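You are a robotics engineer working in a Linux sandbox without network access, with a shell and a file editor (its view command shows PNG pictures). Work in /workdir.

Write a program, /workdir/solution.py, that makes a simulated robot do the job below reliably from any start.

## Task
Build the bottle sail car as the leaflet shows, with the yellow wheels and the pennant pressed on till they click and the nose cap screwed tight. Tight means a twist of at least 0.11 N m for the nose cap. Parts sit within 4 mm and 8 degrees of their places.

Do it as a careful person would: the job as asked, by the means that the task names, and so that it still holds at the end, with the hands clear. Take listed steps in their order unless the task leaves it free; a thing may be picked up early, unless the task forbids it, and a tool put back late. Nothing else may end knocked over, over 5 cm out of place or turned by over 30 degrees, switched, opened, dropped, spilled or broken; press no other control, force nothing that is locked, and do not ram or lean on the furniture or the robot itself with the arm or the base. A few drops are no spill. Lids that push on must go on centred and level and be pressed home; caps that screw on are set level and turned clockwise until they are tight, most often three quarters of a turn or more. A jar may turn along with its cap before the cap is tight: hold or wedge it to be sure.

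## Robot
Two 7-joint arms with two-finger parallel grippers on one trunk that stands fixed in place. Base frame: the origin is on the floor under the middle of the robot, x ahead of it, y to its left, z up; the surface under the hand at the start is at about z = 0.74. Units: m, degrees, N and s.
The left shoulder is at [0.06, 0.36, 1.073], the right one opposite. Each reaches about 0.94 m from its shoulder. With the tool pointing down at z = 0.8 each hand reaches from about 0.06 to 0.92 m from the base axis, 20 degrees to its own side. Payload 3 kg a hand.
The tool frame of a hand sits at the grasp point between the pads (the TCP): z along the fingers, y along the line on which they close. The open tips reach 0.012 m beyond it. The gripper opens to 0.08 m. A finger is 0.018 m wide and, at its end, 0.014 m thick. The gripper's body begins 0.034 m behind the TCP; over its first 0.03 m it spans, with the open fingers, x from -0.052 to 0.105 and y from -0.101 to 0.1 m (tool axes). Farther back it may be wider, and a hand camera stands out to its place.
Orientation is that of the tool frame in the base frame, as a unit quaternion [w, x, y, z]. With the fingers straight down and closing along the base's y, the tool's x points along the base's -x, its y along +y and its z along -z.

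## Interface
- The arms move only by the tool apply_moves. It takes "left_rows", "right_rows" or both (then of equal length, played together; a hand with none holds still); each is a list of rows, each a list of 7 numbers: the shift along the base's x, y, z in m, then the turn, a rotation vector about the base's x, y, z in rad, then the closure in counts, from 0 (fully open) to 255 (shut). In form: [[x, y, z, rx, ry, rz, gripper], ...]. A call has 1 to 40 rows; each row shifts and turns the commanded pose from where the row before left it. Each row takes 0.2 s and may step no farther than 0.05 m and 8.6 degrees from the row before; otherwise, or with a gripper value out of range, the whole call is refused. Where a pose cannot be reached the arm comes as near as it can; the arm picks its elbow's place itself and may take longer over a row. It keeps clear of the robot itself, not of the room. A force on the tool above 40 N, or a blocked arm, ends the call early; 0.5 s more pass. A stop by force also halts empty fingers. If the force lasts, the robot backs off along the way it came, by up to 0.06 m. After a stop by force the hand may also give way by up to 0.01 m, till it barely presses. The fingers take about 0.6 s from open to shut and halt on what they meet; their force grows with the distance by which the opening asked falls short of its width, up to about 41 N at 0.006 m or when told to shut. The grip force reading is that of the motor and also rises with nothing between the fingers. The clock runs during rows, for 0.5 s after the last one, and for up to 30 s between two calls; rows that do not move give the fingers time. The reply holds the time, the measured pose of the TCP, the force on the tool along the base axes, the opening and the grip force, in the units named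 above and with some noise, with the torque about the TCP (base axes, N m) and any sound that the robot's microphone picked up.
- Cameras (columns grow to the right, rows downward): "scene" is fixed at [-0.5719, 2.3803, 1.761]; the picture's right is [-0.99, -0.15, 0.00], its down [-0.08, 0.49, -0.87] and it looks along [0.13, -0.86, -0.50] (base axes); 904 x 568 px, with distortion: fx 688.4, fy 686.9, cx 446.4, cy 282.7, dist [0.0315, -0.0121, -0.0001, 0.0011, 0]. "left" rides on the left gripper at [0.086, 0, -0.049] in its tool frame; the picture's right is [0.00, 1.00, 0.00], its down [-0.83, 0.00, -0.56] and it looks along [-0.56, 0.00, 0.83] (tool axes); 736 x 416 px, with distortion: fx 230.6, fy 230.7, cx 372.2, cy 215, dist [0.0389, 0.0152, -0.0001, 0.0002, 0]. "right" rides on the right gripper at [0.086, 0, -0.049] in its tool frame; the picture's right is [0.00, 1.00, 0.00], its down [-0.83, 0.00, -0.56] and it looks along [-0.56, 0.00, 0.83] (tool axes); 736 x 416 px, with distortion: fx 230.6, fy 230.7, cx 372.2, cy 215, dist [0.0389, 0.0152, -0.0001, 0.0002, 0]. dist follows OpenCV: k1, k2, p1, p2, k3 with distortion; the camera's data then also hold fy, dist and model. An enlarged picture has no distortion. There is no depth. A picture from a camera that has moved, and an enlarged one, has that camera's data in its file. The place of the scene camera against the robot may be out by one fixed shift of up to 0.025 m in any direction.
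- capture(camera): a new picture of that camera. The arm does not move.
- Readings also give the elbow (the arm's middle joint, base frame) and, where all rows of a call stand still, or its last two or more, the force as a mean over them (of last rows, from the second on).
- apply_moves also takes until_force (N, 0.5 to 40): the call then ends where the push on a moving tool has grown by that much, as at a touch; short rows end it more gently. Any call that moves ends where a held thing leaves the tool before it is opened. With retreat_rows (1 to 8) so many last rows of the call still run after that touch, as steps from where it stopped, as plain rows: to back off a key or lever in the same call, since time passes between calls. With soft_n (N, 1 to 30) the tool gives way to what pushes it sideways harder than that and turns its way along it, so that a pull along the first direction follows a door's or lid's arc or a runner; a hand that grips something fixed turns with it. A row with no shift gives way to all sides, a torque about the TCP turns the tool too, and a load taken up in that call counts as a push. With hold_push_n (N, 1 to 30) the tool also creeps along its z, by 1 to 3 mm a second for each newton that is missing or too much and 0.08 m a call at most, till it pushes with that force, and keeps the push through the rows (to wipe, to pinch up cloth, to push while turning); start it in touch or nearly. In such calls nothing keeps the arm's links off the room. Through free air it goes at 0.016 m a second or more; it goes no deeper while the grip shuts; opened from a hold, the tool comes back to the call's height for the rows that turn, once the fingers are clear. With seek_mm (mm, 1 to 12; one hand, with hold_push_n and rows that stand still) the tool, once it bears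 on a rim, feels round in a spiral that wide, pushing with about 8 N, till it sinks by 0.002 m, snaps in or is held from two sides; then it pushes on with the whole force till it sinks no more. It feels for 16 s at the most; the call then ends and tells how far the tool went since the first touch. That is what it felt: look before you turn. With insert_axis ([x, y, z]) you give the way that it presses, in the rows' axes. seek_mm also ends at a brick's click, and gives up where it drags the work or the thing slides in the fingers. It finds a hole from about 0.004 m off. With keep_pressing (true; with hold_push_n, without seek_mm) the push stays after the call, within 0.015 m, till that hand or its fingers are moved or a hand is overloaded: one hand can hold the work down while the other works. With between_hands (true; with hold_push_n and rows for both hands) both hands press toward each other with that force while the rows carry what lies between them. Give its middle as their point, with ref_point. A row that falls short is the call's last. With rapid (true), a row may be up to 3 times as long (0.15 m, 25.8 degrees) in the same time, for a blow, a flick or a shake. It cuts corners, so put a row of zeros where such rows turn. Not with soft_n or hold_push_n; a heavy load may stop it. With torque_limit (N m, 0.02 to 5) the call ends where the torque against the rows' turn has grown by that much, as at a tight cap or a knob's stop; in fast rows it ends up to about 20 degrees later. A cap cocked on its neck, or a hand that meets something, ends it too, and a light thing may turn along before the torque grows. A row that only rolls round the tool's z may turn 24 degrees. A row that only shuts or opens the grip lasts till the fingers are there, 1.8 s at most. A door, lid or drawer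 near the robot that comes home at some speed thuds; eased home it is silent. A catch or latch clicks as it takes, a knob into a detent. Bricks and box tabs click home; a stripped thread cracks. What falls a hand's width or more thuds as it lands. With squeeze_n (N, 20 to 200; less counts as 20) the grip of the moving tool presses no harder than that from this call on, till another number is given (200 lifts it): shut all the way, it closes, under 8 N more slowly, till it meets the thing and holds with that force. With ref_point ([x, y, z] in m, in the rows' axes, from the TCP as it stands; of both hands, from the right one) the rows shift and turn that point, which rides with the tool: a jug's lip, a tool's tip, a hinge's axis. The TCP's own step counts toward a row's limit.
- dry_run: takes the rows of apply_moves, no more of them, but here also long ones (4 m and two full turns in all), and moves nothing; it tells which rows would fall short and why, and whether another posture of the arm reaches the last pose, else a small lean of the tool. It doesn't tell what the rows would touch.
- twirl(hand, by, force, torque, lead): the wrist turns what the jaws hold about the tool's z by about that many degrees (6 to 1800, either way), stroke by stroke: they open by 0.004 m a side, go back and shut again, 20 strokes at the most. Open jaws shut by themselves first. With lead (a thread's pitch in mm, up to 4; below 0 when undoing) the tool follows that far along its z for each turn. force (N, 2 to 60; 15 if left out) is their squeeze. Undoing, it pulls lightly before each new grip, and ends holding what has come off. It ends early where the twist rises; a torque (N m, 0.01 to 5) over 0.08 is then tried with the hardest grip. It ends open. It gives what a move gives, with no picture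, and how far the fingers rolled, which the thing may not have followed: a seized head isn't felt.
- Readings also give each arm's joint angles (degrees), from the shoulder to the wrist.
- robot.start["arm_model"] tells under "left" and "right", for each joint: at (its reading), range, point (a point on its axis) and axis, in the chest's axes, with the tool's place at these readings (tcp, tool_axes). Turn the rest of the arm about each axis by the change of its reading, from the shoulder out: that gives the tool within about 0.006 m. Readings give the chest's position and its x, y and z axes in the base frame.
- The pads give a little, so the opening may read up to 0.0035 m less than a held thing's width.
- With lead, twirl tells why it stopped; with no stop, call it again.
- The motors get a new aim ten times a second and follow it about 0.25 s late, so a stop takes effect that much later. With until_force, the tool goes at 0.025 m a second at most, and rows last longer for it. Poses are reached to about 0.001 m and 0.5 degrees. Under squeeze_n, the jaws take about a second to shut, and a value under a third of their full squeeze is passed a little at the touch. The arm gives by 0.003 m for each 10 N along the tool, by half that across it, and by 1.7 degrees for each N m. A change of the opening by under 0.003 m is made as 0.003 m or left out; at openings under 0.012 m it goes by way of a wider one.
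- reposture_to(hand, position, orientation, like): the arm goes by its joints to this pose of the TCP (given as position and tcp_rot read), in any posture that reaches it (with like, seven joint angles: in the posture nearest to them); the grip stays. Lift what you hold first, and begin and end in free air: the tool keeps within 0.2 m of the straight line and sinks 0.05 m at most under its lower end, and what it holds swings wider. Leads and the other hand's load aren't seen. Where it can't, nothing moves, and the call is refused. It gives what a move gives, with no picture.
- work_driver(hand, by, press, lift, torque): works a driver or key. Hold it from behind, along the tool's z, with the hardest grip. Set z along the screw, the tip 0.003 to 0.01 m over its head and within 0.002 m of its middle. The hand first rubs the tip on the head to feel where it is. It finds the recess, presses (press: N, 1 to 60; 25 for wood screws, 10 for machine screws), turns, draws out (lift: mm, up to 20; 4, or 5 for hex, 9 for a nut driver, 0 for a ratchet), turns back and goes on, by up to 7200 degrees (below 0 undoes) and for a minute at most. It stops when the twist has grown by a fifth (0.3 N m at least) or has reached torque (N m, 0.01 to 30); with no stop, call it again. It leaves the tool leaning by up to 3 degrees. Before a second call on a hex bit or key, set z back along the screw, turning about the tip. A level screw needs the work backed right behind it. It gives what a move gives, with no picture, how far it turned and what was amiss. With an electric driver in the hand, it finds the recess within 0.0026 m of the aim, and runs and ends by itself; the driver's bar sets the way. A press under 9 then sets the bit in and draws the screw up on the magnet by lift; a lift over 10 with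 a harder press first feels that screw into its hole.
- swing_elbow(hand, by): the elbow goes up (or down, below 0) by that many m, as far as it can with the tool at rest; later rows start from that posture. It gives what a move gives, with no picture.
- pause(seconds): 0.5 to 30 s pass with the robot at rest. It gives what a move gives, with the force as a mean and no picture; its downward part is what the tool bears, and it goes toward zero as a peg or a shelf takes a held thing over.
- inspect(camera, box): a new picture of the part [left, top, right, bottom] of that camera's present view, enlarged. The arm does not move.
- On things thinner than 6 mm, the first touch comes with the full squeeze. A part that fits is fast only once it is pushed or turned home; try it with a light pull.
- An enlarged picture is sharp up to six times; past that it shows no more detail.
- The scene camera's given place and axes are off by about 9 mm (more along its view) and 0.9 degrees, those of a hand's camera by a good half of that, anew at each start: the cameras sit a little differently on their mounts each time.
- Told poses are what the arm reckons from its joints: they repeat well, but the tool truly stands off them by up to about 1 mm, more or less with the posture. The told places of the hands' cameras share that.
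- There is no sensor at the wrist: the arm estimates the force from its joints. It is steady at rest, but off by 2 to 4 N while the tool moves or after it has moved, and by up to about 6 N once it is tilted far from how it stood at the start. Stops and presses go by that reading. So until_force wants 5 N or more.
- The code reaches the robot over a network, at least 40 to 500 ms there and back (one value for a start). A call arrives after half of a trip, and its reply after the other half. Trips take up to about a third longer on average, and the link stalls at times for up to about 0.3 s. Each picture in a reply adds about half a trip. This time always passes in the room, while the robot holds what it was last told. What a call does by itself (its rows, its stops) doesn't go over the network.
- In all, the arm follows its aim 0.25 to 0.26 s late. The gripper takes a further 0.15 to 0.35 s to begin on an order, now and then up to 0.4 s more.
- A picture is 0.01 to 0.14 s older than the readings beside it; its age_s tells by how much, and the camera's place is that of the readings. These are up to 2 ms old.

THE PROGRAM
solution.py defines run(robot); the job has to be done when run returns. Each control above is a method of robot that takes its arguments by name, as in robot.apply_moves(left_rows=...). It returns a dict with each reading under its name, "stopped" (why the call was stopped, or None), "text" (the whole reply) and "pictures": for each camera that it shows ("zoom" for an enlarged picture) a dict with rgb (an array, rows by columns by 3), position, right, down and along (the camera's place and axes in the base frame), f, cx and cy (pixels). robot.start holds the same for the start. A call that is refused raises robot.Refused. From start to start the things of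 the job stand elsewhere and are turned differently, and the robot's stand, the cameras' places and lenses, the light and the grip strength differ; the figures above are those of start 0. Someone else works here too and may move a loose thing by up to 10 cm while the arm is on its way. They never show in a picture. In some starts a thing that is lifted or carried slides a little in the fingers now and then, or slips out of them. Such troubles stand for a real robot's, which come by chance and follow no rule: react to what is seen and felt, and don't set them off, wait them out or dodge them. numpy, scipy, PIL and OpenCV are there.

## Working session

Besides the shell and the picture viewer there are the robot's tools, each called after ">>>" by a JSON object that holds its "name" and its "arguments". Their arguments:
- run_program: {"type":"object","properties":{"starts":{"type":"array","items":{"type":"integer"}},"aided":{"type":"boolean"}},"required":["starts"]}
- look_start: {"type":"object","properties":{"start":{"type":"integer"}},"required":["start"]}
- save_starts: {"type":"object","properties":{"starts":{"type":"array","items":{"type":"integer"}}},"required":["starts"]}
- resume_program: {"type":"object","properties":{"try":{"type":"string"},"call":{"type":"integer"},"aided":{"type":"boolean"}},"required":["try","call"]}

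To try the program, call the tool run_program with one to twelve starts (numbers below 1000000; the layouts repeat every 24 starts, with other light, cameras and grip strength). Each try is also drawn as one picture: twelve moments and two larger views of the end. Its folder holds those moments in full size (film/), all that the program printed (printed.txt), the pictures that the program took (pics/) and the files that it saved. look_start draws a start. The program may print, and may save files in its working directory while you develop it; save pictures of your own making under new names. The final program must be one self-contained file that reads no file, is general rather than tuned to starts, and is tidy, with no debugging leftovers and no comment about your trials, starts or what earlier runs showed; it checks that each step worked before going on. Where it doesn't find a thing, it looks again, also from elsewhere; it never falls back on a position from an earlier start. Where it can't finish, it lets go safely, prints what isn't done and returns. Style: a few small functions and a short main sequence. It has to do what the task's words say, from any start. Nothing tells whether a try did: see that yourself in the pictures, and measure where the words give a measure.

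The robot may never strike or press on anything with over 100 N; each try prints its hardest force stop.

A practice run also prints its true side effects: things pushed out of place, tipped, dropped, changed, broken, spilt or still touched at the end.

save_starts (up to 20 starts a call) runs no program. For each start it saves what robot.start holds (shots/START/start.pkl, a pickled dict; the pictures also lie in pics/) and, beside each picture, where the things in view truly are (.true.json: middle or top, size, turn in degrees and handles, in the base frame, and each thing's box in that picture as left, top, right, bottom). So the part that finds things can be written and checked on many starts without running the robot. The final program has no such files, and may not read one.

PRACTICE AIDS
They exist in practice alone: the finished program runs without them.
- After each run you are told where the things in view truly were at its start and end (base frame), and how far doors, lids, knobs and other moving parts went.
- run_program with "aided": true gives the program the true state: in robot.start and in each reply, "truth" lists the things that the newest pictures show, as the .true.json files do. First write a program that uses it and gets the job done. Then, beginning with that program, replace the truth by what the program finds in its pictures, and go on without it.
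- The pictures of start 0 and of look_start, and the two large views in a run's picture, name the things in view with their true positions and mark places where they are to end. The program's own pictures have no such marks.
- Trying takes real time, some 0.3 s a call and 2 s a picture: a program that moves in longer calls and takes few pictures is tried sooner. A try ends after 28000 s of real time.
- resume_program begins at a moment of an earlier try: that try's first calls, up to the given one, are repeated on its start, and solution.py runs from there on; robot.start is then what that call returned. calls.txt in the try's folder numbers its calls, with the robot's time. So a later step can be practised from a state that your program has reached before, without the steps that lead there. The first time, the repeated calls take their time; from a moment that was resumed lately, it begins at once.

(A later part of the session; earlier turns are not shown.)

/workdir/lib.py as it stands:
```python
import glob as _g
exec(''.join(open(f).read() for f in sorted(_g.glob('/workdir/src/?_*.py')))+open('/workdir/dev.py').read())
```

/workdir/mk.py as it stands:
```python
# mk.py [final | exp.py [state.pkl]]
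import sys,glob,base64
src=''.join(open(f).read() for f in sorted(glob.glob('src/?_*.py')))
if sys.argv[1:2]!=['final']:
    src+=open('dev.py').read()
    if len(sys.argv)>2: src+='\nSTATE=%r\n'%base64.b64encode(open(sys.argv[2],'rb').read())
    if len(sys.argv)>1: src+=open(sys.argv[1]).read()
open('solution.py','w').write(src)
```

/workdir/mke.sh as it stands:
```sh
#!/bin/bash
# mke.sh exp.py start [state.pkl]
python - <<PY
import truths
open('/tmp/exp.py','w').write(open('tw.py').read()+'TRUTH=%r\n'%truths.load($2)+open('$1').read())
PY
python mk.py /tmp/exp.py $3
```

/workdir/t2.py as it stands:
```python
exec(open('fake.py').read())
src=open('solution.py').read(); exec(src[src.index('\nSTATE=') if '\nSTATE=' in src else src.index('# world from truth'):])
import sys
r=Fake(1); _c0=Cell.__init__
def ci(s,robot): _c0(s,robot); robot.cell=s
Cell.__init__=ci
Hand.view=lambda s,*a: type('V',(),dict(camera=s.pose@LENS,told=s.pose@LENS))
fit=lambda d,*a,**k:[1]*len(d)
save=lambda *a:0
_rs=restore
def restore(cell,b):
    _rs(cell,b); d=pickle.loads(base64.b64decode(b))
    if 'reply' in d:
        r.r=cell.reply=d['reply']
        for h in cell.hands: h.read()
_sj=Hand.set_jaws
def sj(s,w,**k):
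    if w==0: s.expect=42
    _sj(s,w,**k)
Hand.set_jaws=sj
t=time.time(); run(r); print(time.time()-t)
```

```bash
cd /workdir && ls && wc -l src/*.py dev.py mk.py mke.sh fake.py t2.py tw.py lib.py
```

```text
dev.py
devlib.py
e4.py
e5.py
e6.py
fake.py
lib.py
meas.py
mk.py
mke.sh
mont.py
old
pics
runs
shots
solution.py
src
start0
t1.py
t2.py
t3.py
t4.py
truths.py
tw.py
  144 src/a_geometry.py
  128 src/b_parts.py
  183 src/c_vision.py
  162 src/d_arms.py
  238 src/e_planning.py
  145 src/f_handling.py
   44 dev.py
    8 mk.py
    7 mke.sh
   22 fake.py
   21 t2.py
   21 tw.py
    2 lib.py
 1125 total
```

```bash
cd /workdir && cat src/a_geometry.py src/b_parts.py
```

```text
"""Builds the bottle sail car of the leaflet with two arms.

Lengths are in mm and angles in degrees; a pose is a 4 x 4 matrix. Every part has a
model made of convex solids. The models are fitted to the hand cameras' pictures to
find the parts, and they are what the arms keep clear of.
"""
import collections
import functools
import itertools

import cv2
import numpy as np
from scipy.spatial import ConvexHull, cKDTree
from scipy.spatial.transform import Rotation


class Trouble(Exception):
    """A step did not go as planned."""


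# ---------------------------------------------------------------- poses

def shift(x=0.0, y=0.0, z=0.0):
    pose = np.eye(4)
    pose[:3, 3] = x, y, z
    return pose


def screw(motion):
    """The pose made of a shift (first three numbers) and a rotation vector (last three)."""
    pose = shift(*motion[:3])
    pose[:3, :3] = cv2.Rodrigues(np.radians(np.array(motion[3:], float)))[0]
    return pose


def turn(x=0.0, y=0.0, z=0.0):
    return screw([0, 0, 0, x, y, z])


def inv(pose):
    return np.linalg.inv(pose)


def place_of(pose):
    return pose[..., :3, 3]


def moved(pose, points):
    return np.asarray(points, float) @ pose[:3, :3].T + pose[:3, 3]


def unit(vector):
    return np.asarray(vector, float) / np.linalg.norm(vector)


def step_between(start, end):
    """The shift and the rotation vector, in base axes, that lead from one pose to another."""
    rotation = Rotation.from_matrix(end[:3, :3] @ start[:3, :3].T).as_rotvec(degrees=True)
    return np.r_[place_of(end) - place_of(start), rotation]


def gap_between(start, end):
    """How far apart two poses are: distance and angle."""
    return np.linalg.norm(step_between(start, end).reshape(2, 3), axis=1)


def stepped(pose, step):
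    return shift(*place_of(pose)) @ screw(step) @ shift(*-place_of(pose)) @ pose


def line(start, end, length=45.0, angle=8.0):
    """Evenly spaced poses after start, up to end."""
    count = max(1, int(np.ceil(max(gap_between(start, end) / (length, angle)))))
    return [stepped(start, step_between(start, end) * (i + 1) / count) for i in range(count)]


def swung(pose, axis, direction, pivot=None):
    """The pose turned the shortest way, so that its own axis points along a direction."""
    rotation = Rotation.align_vectors([direction], [pose[:3, :3] @ axis])[0]
    about = shift(*(place_of(pose) if pivot is None else pivot))
    return about @ turn(*rotation.as_rotvec(degrees=True)) @ inv(about) @ pose


def heading(vector):
    return np.degrees(np.arctan2(vector[1], vector[0]))


def angle_between(a, b):
    return np.degrees(np.arccos(np.clip(unit(a) @ unit(b), -1, 1)))


X, Y, Z = np.eye(3)
DOWN = turn(y=180)


# ---------------------------------------------------------------- shapes

class Solid:
    """A convex body of one colour."""

    def __init__(self, corners, colour=None, pose=np.eye(4)):
        self.corners, self.colour = moved(pose, corners), colour
        self.hull = ConvexHull(self.corners)
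        self.planes = np.unique(self.hull.equations.round(5), axis=0)

    def skin(self, spacing):
        """Points spread over the surface."""
        points = []
        for a, b, c in self.corners[self.hull.simplices]:
            n = int(max(np.linalg.norm([b - a, c - a, c - b], axis=1)) / spacing) + 1
            i, j = np.triu_indices(n + 1)
            points.append(a + np.outer(i / n, b - a) + np.outer((j - i) / n, c - a))
        points = np.vstack(points)
        return points[np.unique((points / spacing).round(), axis=0, return_index=True)[1]]

    def distance(self, points):
        """How far the points lie outside (never more than they truly do)."""
        return (points @ self.planes[:, :3].T + self.planes[:, 3]).max(axis=-1)

    def hides(self, eye, points):
        """Which of the points lie behind this solid, seen from the eye."""
        at_eye = self.planes[:, :3] @ eye + self.planes[:, 3] + 0.2
        slope = (points - eye) @ self.planes[:, :3].T + 1e-9
        crossing = -at_eye / slope
        enters = np.where(slope < 0, crossing, 0).max(axis=1)
        return enters < np.where(slope > 0, crossing, 1).min(axis=1).clip(max=1)


def box(xs, ys, zs, colour=None, pose=np.eye(4)):
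    return Solid(list(itertools.product(xs, ys, zs)), colour, pose)


def slab(outline, zs, colour=None, pose=np.eye(4)):
    return Solid([(x, y, z) for x, y in outline for z in zs], colour, pose)


def lathe(profile, colour=None, pose=np.eye(4), sides=32):
    """A body turned about z from a profile of (radius, z) pairs."""
    angles = np.linspace(0, 2 * np.pi, sides, endpoint=False)
    return Solid([(r * np.cos(a), r * np.sin(a), z) for r, z in profile for a in angles], colour, pose)


def rod(radius, z0, z1, colour=None, pose=np.eye(4), sides=32):
    return lathe([(radius, z0), (radius, z1)], colour, pose, sides)


# ---------------------------------------------------------------- parts

TABLE = 740.0
UPRIGHT = turn(x=90)


class Kind:
    """What is known of a part in advance, in its own frame.

    shape    its solids; colour is the one it is looked for by
    stops    the directions that may point up when it is set down
    falls    those that may point up besides when it has fallen
    pinches  where it can be gripped: middle, direction of closing, width
    stand    the direction that points up in its holder on a parts board, and that holder
    spins    whether it is round about its z
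    """

    def __init__(self, name, colour, shape, stops, falls=(), pinches=(), stand=None, spins=False):
        self.name, self.colour, self.shape = name, colour, shape
        self.stops, self.rests = stops, [*stops, *falls]
        self.pinches, self.stand, self.spins = pinches, stand, spins
        self.corners = np.vstack([solid.corners for solid in shape])
        self.middle = (self.corners.min(axis=0) + self.corners.max(axis=0)) / 2
        self.radius = np.linalg.norm(self.corners - self.middle, axis=1).max()
        self.skin = np.vstack([solid.skin(max(2.5, self.radius / 22)) for solid in shape])

    def resting(self, up, yaw, place):
        """The pose in which it rests with its middle above a place."""
        pose = turn(z=yaw) @ swung(np.eye(4), up, Z)
        return shift(*(place - np.r_[moved(pose, self.middle)[:2], moved(pose, self.corners)[:, 2].min()])) @ pose


def chassis_shape():
    deck = [(x, side * y) for x, y in ((-100, 15.8), (-84, 27.8), (99.8, 27.8)) for side in (-1, 1)]
    shape = [slab(deck, (5.2, 10), "teal"),
             box((38, 60), (-11, 11), (10, 36.1), "wood"), rod(4, 36.1, 36.2, "dark", shift(49)),
             box((68, 99), (-8, 8), (10, 22.1), "wood"), box((73.3, 93.7), (-2.2, 2.2), (22.1, 22.2), "dark")]
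    for x, side in itertools.product((-34, 14), (-1, 1)):
        shape.append(box((x - 7.8, x + 7.8), (22.7 * side, 27.7 * side), (10, 35.8), "wood"))
    return shape + [rod(6.2, -30, 30, "bright", shift(x) @ UPRIGHT, 16) for x in (-66, 66)]


def sail_shape():
    stripes = [slab([(6.4, z), (69 - 0.72 * z, z), (55.3 - 0.72 * z, z + 19), (6.4, z + 19)], (-1, 1), colour, UPRIGHT)
               for z, colour in ((4, "pink"), (23, "white"), (42, "pink"), (61, "white"))]
    return stripes + [rod(6.6, 0, 92, "white"), rod(4.3, 92, 92.1, "dark")]


def tyre(colour):
    return lathe([(21, 0), (21, 11), (20, 12)], colour)


POCKET = [box((15, 21), (-19, 19), (-6, 18))]
CHASSIS = Kind("chassis", "teal", chassis_shape(), [Z], [Y, -Y, -Z],
               [((49, 0, 27), X, 22), ((49, 0, 27), Y, 22), ((-34, 0, 27), Y, 56), ((14, 0, 27), Y, 56),
                ((-10, 25, 28), X, 64), ((-10, -25, 28), X, 64)])
AXLE = Kind("axle", "red", [tyre("red"), lathe([(3, 0), (3, -71), (1.8, -72)], "wood", sides=16)],
            [(-1, 0, 0.26), -Z], [], [((0, 0, 6), Y, 42)],
            stand=(-X, POCKET + [box((-2, 21), (-13, 13), (-59, -51))]), spins=True)
WHEEL = Kind("yellow wheel", "yellow", [tyre("yellow"), rod(19, -0.1, 0, "wood")],
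             [Z, -Z, -X], [], [((0, 0, 6), Y, 42)], stand=(-X, POCKET), spins=True)
BOTTLE = Kind("bottle", "orange",
              [rod(22, 8, 87.5, "orange"), lathe([(18, 0), (21.5, 4), (21.5, 8)]), lathe([(21.5, 87.5), (12.5, 106)]),
               rod(16.5, 106, 108, "bright"), rod(12.7, 108, 125, "bright")],
              [Z, -X], [], [((0, 0, 117), Y, 25), ((0, 0, 47), Y, 44)], spins=True)
CAP = Kind("cap", "blue", [lathe([(16.2, 0), (16.2, 12), (15.2, 13)], "blue")],
           [Z, -X], [-Z], [((0, 0, 7), Y, 32)], spins=True)
FIN = Kind("fin", "yellow",
           [slab([(-13.3, 0), (16, 0), (30.3, 38), (14.7, 38)], (-2, 2), "yellow", UPRIGHT),
            box((-9.8, 9.8), (-2, 2), (-12, 0), "yellow")],
           [Y, -Y], [], [((17, 0, 26), Y, 4), ((11, 0, 19), (0.88, 0, -0.47), 22)],
           stand=(Z, [box((-17.5, 17.5), (-9, 9), (-12, 0))]))
MAST = Kind("mast", "red", [lathe([(3.8, 0), (3.8, 174), (3, 175)], "wood", sides=16), rod(7.3, 59, 66.5, "red")],
            [(-1, 0, 0.03)], [(-1, 0, -0.06)], [((0, 0, 160), Y, 7.6), ((0, 0, 90), Y, 7.6)],
            stand=(Z, [rod(17, 0, 26, sides=8)]), spins=True)
SAIL = Kind("sail", "pink", sail_shape(), [(-0.09, 1, 0), (-0.09, -1, 0)], [],
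            [((0, 0, 80), Y, 13), ((0, 0, 90), X, 13)], stand=(Z, [rod(4, 0, 26, sides=8)]))
PENNANT = Kind("pennant", "purple",
               [lathe([(8, 0), (8, 15), (5, 18)], "purple"), rod(2, 18, 40, "wood", sides=16),
                slab([(2.3, 23.2), (34, 31.3), (2.3, 39.2)], (-1, 1), "purple", UPRIGHT)],
               [(-0.2, 1, 0), (-0.2, -1, 0)], [X, Z],
               [((0, 0, 8), closing, 16) for closing in ((1, 0.2, 0), (1, -0.2, 0), Y)])
BOARD = Kind("parts board", "wood", [box((-125, 125), (-120, 120), (0, 9), "wood")], [Z])
LEAFLET = Kind("leaflet", "paper",
               [slab([(0, 2), (2, 0), (136, 264), (133, 265)], (-210, 210), "paper", UPRIGHT)], [Z])

# Where the parts belong on the chassis (x aft, y to the yellow side, z up), in the leaflet's order.
SEATS = {"front axle": shift(-66, -30.5) @ turn(x=90), "rear axle": shift(66, -30.5) @ turn(x=90),
         "front wheel": shift(-66, 31) @ turn(x=-90), "rear wheel": shift(66, 31) @ turn(x=-90),
         "bottle": shift(37, 0, 32) @ turn(y=-90), "cap": shift(-77, 0, 32) @ turn(y=-90),
         "fin": shift(83.5, 0, 22), "mast": shift(49, 0, 10), "sail": shift(49, 0, 76.5),
         "pennant": shift(49, 0, 172)}


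class Thing:
    """A part in the room. It may ride on a carrier: a hand or another part."""

    def __init__(self, kind, pose):
        self.kind, self.carrier, self.offset = kind, None, pose

    @property
    def pose(self):
        return self.offset if self.carrier is None else self.carrier.pose @ self.offset

    @pose.setter
    def pose(self, pose):
        self.offset = pose if self.carrier is None else inv(self.carrier.pose) @ pose

    @property
    def middle(self):
        return moved(self.pose, self.kind.middle)

    @property
    def corners(self):
        return moved(self.pose, self.kind.corners)

    def ride(self, carrier):
        pose = self.pose
        self.carrier = carrier
        self.pose = pose

    def rides(self, carrier):
        return self.carrier is carrier or isinstance(self.carrier, Thing) and self.carrier.rides(carrier)

    def bodies(self):
        return [(solid, self.pose) for solid in self.kind.shape]
```

```bash
cd /workdir && cat src/c_vision.py src/d_arms.py
```

```text
# ---------------------------------------------------------------- seeing

# colour: hue, the hue's half range, least and greatest saturation
COLOURS = {"teal": (184, 20, 0.3, 2), "wood": (34, 14, 0.2, 0.62), "red": (0, 13, 0.4, 2),
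           "yellow": (48, 9, 0.56, 2), "pink": (338, 14, 0.35, 2), "purple": (272, 22, 0.25, 2),
           "orange": (23, 10, 0.66, 2), "blue": (216, 15, 0.32, 2), "white": (0, 999, -1, 0.17)}
TABLE_TINT = np.array([0.95, 1.0, 1.08])


def likeness(rgb, colour):
    """How well pixels match a colour, from 0 to 1. "dark" and "bright" are judged along each row."""
    hue, saturation, value = cv2.split(cv2.cvtColor(rgb, cv2.COLOR_RGB2HSV))
    if colour in ("dark", "bright"):
        low, high = value.min(axis=1, keepdims=True), value.max(axis=1, keepdims=True)
        return (high - value if colour == "dark" else value - low) / (high - low + 0.03)
    if colour not in COLOURS:
        return np.full_like(value, 0.5)
    middle, half, least, greatest = COLOURS[colour]
    margins = [(half - np.abs((hue - middle + 180) % 360 - 180)) / 6, (saturation - least) / 0.1,
               (greatest - saturation) / 0.1, (value - 0.07) / 0.04]
    return np.prod(np.clip(np.add(margins, 0.5), 0, 1), axis=0)


class View:
    """A picture without distortion, its camera, and the solids that may block the view."""

    def __init__(self, picture, mount=np.eye(4), gains=np.ones(3), blockers=()):
        self.rgb = (picture["rgb"] * gains / 255).astype(np.float32)
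        self.told = shift(*1000 * np.array(picture["position"]))
        self.told[:3, :3] = Rotation.from_matrix(
            np.c_[picture["right"], picture["down"], picture["along"]]).as_matrix()
        self.camera = self.told @ mount
        self.f, self.centre = picture["f"], np.array([picture["cx"], picture["cy"]])
        self.blockers = list(blockers)
        self.masks = {}

    def pixels(self, points):
        local = moved(inv(self.camera), points)
        return self.f * local[..., :2] / local[..., 2:].clip(min=5) + self.centre

    def scale(self, points):
        """Pixels to the mm at these points."""
        return self.f / moved(inv(self.camera), points)[..., 2].clip(min=5)

    def ray(self, pixel):
        return self.camera[:3, :3] @ np.r_[(np.array(pixel) - self.centre) / self.f, 1]

    def at_height(self, pixel, z):
        eye, ray = place_of(self.camera), self.ray(pixel)
        return eye + ray * (z - eye[2]) / min(ray[2], -1e-3)

    def within(self, pixels, border=0):
        return ((pixels > border) & (pixels < np.array(self.rgb.shape[1::-1]) - 1 - border)).all(axis=-1)

    def mask(self, colour):
        if colour not in self.masks:
            self.masks[colour] = likeness(self.rgb, colour)
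        return self.masks[colour]

    def hidden(self, points, bodies):
        """Which of the points lie behind one of the bodies, given as (solid, pose)."""
        hidden = np.zeros(len(points), bool)
        pixels = self.pixels(points)
        for solid, pose in bodies:
            spread = self.pixels(moved(pose, solid.corners))
            near = ((pixels > spread.min(axis=0)) & (pixels < spread.max(axis=0))).all(axis=1) & ~hidden
            if near.any():
                back = inv(pose)
                hidden[near] = solid.hides(moved(back, place_of(self.camera)), moved(back, points[near]))
        return hidden


def outline(view, solid, pose):
    """Points on a solid's outline in a view (in its own frame), and the outward normals there."""
    pixels = view.pixels(moved(pose, solid.corners))
    ring = cv2.convexHull(pixels.astype(np.float32), returnPoints=False)[:, 0]
    ring = np.r_[ring, ring[0]]
    sides = np.diff(pixels[ring], axis=0)
    lengths = np.linalg.norm(sides, axis=1) + 1e-9
    ends = np.cumsum(lengths)
    along = np.linspace(0, ends[-1], int(np.clip(ends[-1] / 5, 12, 200)), endpoint=False) + 0.01
    side = np.searchsorted(ends, along).clip(max=len(ends) - 1)
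    rest = ((ends[side] - along) / lengths[side])[:, None]
    points = solid.corners[ring[side]] * rest + solid.corners[ring[side + 1]] * (1 - rest)
    return points, sides[side][:, ::-1] * (1, -1) / lengths[side, None]


def find_edges(view, pixels, normals, colour, reach):
    """The likeliest edge of that colour along each normal, within reach pixels: offset and strength."""
    stride = max(1.0, reach / 24)
    offsets = np.arange(-int(reach / stride) - 4, int(reach / stride) + 5) * stride
    grid = pixels[:, None] + offsets[:, None] * normals[:, None]
    tangents = normals[:, None, ::-1] * (1, -1)
    rows = sum(cv2.remap(view.rgb, (grid + k * tangents).astype(np.float32), None, cv2.INTER_LINEAR,
                         borderMode=cv2.BORDER_REPLICATE) for k in (-1.5, 0, 1.5)) / 3
    like, tone = likeness(rows, colour), np.sqrt(rows)
    slope = np.linalg.norm(tone[:, 5:-3] - tone[:, 3:-5], axis=2)
    inside = np.maximum(like[:, :-8], like[:, 2:-6])
    outside = np.minimum(like[:, 8:], like[:, 6:-2])
    strength = slope / (slope + 0.06) * (0.12 + inside) * (1.2 - outside) / 1.34
    peaks = (slope[:, 1:-1] >= slope[:, :-2]) & (slope[:, 1:-1] >= slope[:, 2:])
    offsets = offsets[5:-5]
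    best = (strength[:, 1:-1] * peaks * np.exp(-0.7 * (offsets / reach) ** 2)).argmax(axis=1)
    index = np.arange(len(best))
    before, peak, after = (slope[index, best + k] for k in range(3))
    fraction = np.clip(0.5 * (after - before) / (2 * peak - before - after + 1e-6), -0.5, 0.5)
    return offsets[best] + fraction * stride, strength[index, best + 1] * peaks[index, best]


class Match:
    """The visible outline of a thing in a view, paired with the edges found within reach (mm) of it."""

    def __init__(self, view, thing, reach, bodies):
        solids, pose = [solid for solid in thing.kind.shape if solid.colour], thing.pose
        points, normals = zip(*(outline(view, solid, pose) for solid in solids))
        colours = np.repeat([solid.colour for solid in solids], [len(p) for p in points])
        points, normals = np.vstack(points), np.vstack(normals)
        world = moved(pose, points)
        seen = view.within(view.pixels(world), 6)
        if seen.any():
            seen[seen] = ~view.hidden(world[seen], view.blockers + bodies)
        self.view, self.thing = view, thing
        self.points, self.normals, self.colours = points[seen], normals[seen], colours[seen]
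        self.scale = float(np.median(view.scale(world)))
        pixels = view.pixels(world[seen])
        self.offsets, self.strengths = np.zeros((2, len(pixels)))
        for colour in set(self.colours):
            some = self.colours == colour
            self.offsets[some], self.strengths[some] = find_edges(
                view, pixels[some], self.normals[some], colour, max(3.0, reach * self.scale))
        self.found = pixels + self.offsets[:, None] * self.normals
        self.slack = max(0.5, 0.2 * self.scale, 0.3 * reach * self.scale)
        self.weights = 120 * self.strengths / max(len(pixels), 60)

    def misses(self):
        """How far the outline now lies from the edges, in units of the slack."""
        away = self.view.pixels(moved(self.thing.pose, self.points)) - self.found
        return (away * self.normals).sum(axis=1) / self.slack

    def hits(self):
        """For each point of the outline in the thing's main colour: does it lie on an edge?"""
        on_edge = (np.abs(self.offsets) < max(1.2, 0.6 * self.scale)) & (self.strengths > 0.2)
        return on_edge[self.colours == self.thing.kind.colour]


def robust_step(misses, slopes, weights, guess):
    """The change of a guess that cuts the misses most; far ones count for little and the guess is kept small."""
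    step = np.zeros_like(guess)
    for softness in np.geomspace(9, 1, 15):
        trust = slopes.T * weights / (1 + (misses + slopes @ step) ** 2 / softness)
        step = -np.linalg.solve(trust @ slopes + np.eye(len(guess)), trust @ misses + guess)
    return step


def fit(doubts, views, scene, reach, loose=(), play=np.zeros(6)):
    """Moves things to where they fit the views best, and tells for each how much of its outline agrees.

    doubts gives for each thing a frame, and by how much it may be off along and about that frame's axes.
    The cameras of the loose views may all be off by one same motion, of about the size of play.
    """
    starts, cameras = [thing.pose for thing in doubts], [view.camera for view in loose]

    def misses(guess, matches):
        motions = guess.reshape(-1, 6)
        for (thing, (about, spread)), start, motion in zip(doubts.items(), starts, motions):
            thing.pose = about @ screw(motion * spread) @ inv(about) @ start
        for view, camera in zip(loose, cameras):
            view.camera = camera @ screw(motions[-1] * play)
        return np.concatenate([match.misses() for match in matches])

    guess = np.zeros(6 * (len(doubts) + bool(loose)))
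    for share in (1, 1, 0.6, 0.35, 0.2, 0.1, 0):
        bodies = [body for thing in {*scene, *doubts} for body in thing.bodies()]
        matches = [Match(view, thing, max(1.0, reach * share), bodies) for view in views for thing in doubts]
        if share:
            now = misses(guess, matches)
            slopes = np.array([misses(guess + nudge, matches) - now for nudge in 0.01 * np.eye(len(guess))]).T / 0.01
            guess = guess + robust_step(now, slopes, np.concatenate([match.weights for match in matches]), guess)
            misses(guess, matches)
    hits = [np.concatenate([match.hits() for match in matches if match.thing is thing]) for thing in doubts]
    return [each.sum() / max(len(each), 15) for each in hits]


# ---------------------------------------------------------------- arms

class Kinematics:
    """An arm's joints, for many postures at once."""
    EASY = np.array([15.0, 15, 5, 110, 0, 55, -45])

    def __init__(self, model, chest):
        self.zero = np.array(model["at"])
        self.low, self.high = np.array(model["range"]).T
        self.low[3] = 30
        self.points = moved(chest, 1000 * np.array(model["point"]))
        self.axes = np.array([unit(chest[:3, :3] @ axis) for axis in model["axis"]])
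        tool = shift(*1000 * np.array(model["tcp"]))
        tool[:3, :3] = Rotation.from_matrix(np.array(model["tool_axes"]).T).as_matrix()
        self.tool = chest @ tool

    def forward(self, postures):
        """The tool poses, and every joint's point and axis."""
        chain = np.tile(np.eye(4), (len(postures), 1, 1))
        points, axes = [], []
        for angle, point, axis in zip(np.radians(postures - self.zero).T, self.points, self.axes):
            points.append(chain[:, :3, :3] @ point + place_of(chain))
            axes.append(chain[:, :3, :3] @ axis)
            cross = np.zeros((4, 4))
            cross[:3, :3] = np.cross(np.eye(3), axis)
            cross[:3, 3] = np.cross(point, axis)
            chain = chain @ (np.eye(4) + np.sin(angle)[:, None, None] * cross
                             + (1 - np.cos(angle))[:, None, None] * (cross @ cross))
        return chain @ self.tool, np.stack(points, axis=1), np.stack(axes, axis=1)

    def solve(self, goals, near=None):
        """Postures for tool poses, and the strain of each: infinite where it can't be reached.

        With near, the postures are those that the arm comes to from there.
        """
        goals = np.reshape(goals, (-1, 4, 4))
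        postures = np.tile(self.EASY if near is None else near, (len(goals), 1))
        if near is None:
            own = self.forward(postures[:1])[0][0, :3, :3].T @ goals[:, :3, :3]
            sense = np.sign(self.axes[6] @ self.tool[:3, 2])
            postures[:, 6] += sense * np.degrees(np.arctan2(own[:, 1, 0] - own[:, 0, 1], own[:, 0, 0] + own[:, 1, 1]))
        for iteration in range(22):
            tools, points, axes = self.forward(postures)
            twist = Rotation.from_matrix(goals[:, :3, :3] @ tools[:, :3, :3].transpose(0, 2, 1)).as_rotvec()
            error = np.hstack([(place_of(goals) - place_of(tools)) / 300, twist])[..., None]
            rates = np.concatenate([np.cross(axes, place_of(tools)[:, None] - points) / 300, axes], axis=2)
            back = rates @ np.linalg.inv(rates.transpose(0, 2, 1) @ rates + 0.004 * np.eye(6))
            ease = np.radians((self.EASY - postures) * (0, 0, 0.3, 0, 0.15, 0, 0) * (iteration < 14))[..., None]
            change = np.degrees(ease + back @ (error - rates.transpose(0, 2, 1) @ ease))[..., 0]
            postures += change / np.maximum(1, np.abs(change).max(axis=1, keepdims=True) / 25)
            postures[:, :6] = postures[:, :6].clip(self.low[:6], self.high[:6])
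        if near is None:
            postures[:, 6] = (postures[:, 6] - self.EASY[6] + 180) % 360 + self.EASY[6] - 180
        room = np.minimum(postures - self.low, self.high - postures)
        strain = (np.clip(1 - room / 40, 0, 1) ** 2).sum(axis=1) + 0.3 * (postures[:, 4] / 90) ** 2
        reached = (np.linalg.norm(error[..., 0], axis=1) < 0.005) & (room.min(axis=1) > 7)
        return postures, np.where(reached, strain, np.inf)


LENS = shift(86, 0, -49) @ turn(y=-34.2) @ turn(z=90)
HAND_BODY = [box((-22, 22), (-104, 104), (-107, -33)), box((-56, -20), (-21, 21), (-82, -40)),
             box((20, 110), (-16, 16), (-84, -43)), rod(52, -260, -107, sides=8)]


@functools.lru_cache(None)
def fingers(width):
    """The fingers' solids at an opening, in the tool frame."""
    tip, shank = ((0, 12), (13, 12), (0, -8), (15, -8)), ((1, -8), (15, -8), (10, -34), (27, -34))
    return [Solid([(x, side * (width / 2 + y), z) for x in (-9, 9) for y, z in profile])
            for profile in (tip, shank) for side in (-1, 1)]


class Hand:
    """One arm with its gripper and its camera."""

    def __init__(self, cell, side):
        self.cell, self.side = cell, side
        chest = shift(*1000 * np.array(cell.reply["chest position"]))
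        self.arm = Kinematics(cell.robot.start["arm_model"][side], chest)
        self.closure, self.mount, self.gains = 0, np.eye(4), np.ones(3)
        self.read()

    def read(self):
        reply, side = self.cell.reply, self.side
        self.pose = shift(*1000 * np.array(reply[side + "_position"]))
        self.pose[:3, :3] = Rotation.from_quat(np.roll(reply[side + "_tcp_rot"], -1)).as_matrix()
        self.posture = np.array(reply[side + "_joint angles"])
        self.width, self.force = 1000 * reply[side + "_width"], np.array(reply[side + "_ft_force"])

    @property
    def other(self):
        return next(hand for hand in self.cell.hands if hand is not self)

    @property
    def load(self):
        return [thing for thing in self.cell.things if thing.rides(self)]

    @property
    def eye(self):
        return place_of(self.pose @ LENS)

    def follow(self, poses, **options):
        """Moves through poses, one to a row. Returns why it was stopped, if it was."""
        poses = [self.pose] + list(poses)
        rows = [[*map(float, step_between(a, b) * np.repeat([1e-3, np.pi / 180], 3)), self.closure]
                for a, b in zip(poses, poses[1:])]
        for first in range(0, len(rows), 40):
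            self.cell.call("apply_moves", **{self.side + "_rows": rows[first:first + 40]}, **options)
            if self.cell.reply["stopped"]:
                return self.cell.reply["stopped"]
        return None

    def go(self, goal, length=20.0, angle=5.0, **options):
        return self.follow(line(self.pose, goal, length, angle), **options)

    def set_jaws(self, width, **options):
        self.closure = int(np.clip(round(255 * (1 - width / 80)), 0, 255))
        self.follow([self.pose], **options)

    def view(self, points=None, margin=12):
        """A picture of all that the camera sees, or an enlarged one of some points with a margin round them."""
        size = np.array([736, 416])
        window = np.r_[0, 0, size]
        if points is not None:
            local = moved(inv(self.pose @ LENS @ self.mount), np.atleast_2d(points))
            local = np.vstack([local + margin * step for step in (X, -X, Y, -Y)])
            flat = local[:, :2] / local[:, 2:].clip(min=10)
            pixels = (230 * flat * (1 + 0.04 * (flat ** 2).sum(axis=1, keepdims=True)) + size / 2).clip(0, size)
            half = size / 2 * max(1 / 6, *np.ptp(pixels, axis=0) / size)
            middle = ((pixels.min(axis=0) + pixels.max(axis=0)) / 2).clip(half, size - half)
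            window = np.r_[middle - half, middle + half]
        picture = self.cell.robot.inspect(camera=self.side, box=[int(round(n)) for n in window])["pictures"]["zoom"]
        blockers = [(solid, hand.pose) for hand in self.cell.hands for solid in fingers(round(hand.width))]
        return View(picture, self.mount, self.gains, blockers + [(solid, self.other.pose) for solid in HAND_BODY])


class Cell:
    """The robot and the things that it knows of."""

    def __init__(self, robot):
        self.robot, self.reply, self.things = robot, robot.start, []
        self.hands = self.left, self.right = Hand(self, "left"), Hand(self, "right")

    def call(self, control, **arguments):
        try:
            self.reply = getattr(self.robot, control)(**arguments)
        except self.robot.Refused as refusal:
            raise Trouble(f"the robot refused a move: {refusal}") from refusal
        for hand in self.hands:
            hand.read()

    def all(self, kind):
        return [thing for thing in self.things if thing.kind is kind]

    def floor(self, points):
        """The height of the table or the parts board under points."""
        heights = np.full(np.shape(points)[:-1], TABLE)
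        for board in self.all(BOARD):
            heights[(np.abs(moved(inv(board.pose), points)[..., :2]) < (127, 122)).all(axis=-1)] = TABLE + 9
        return heights
```

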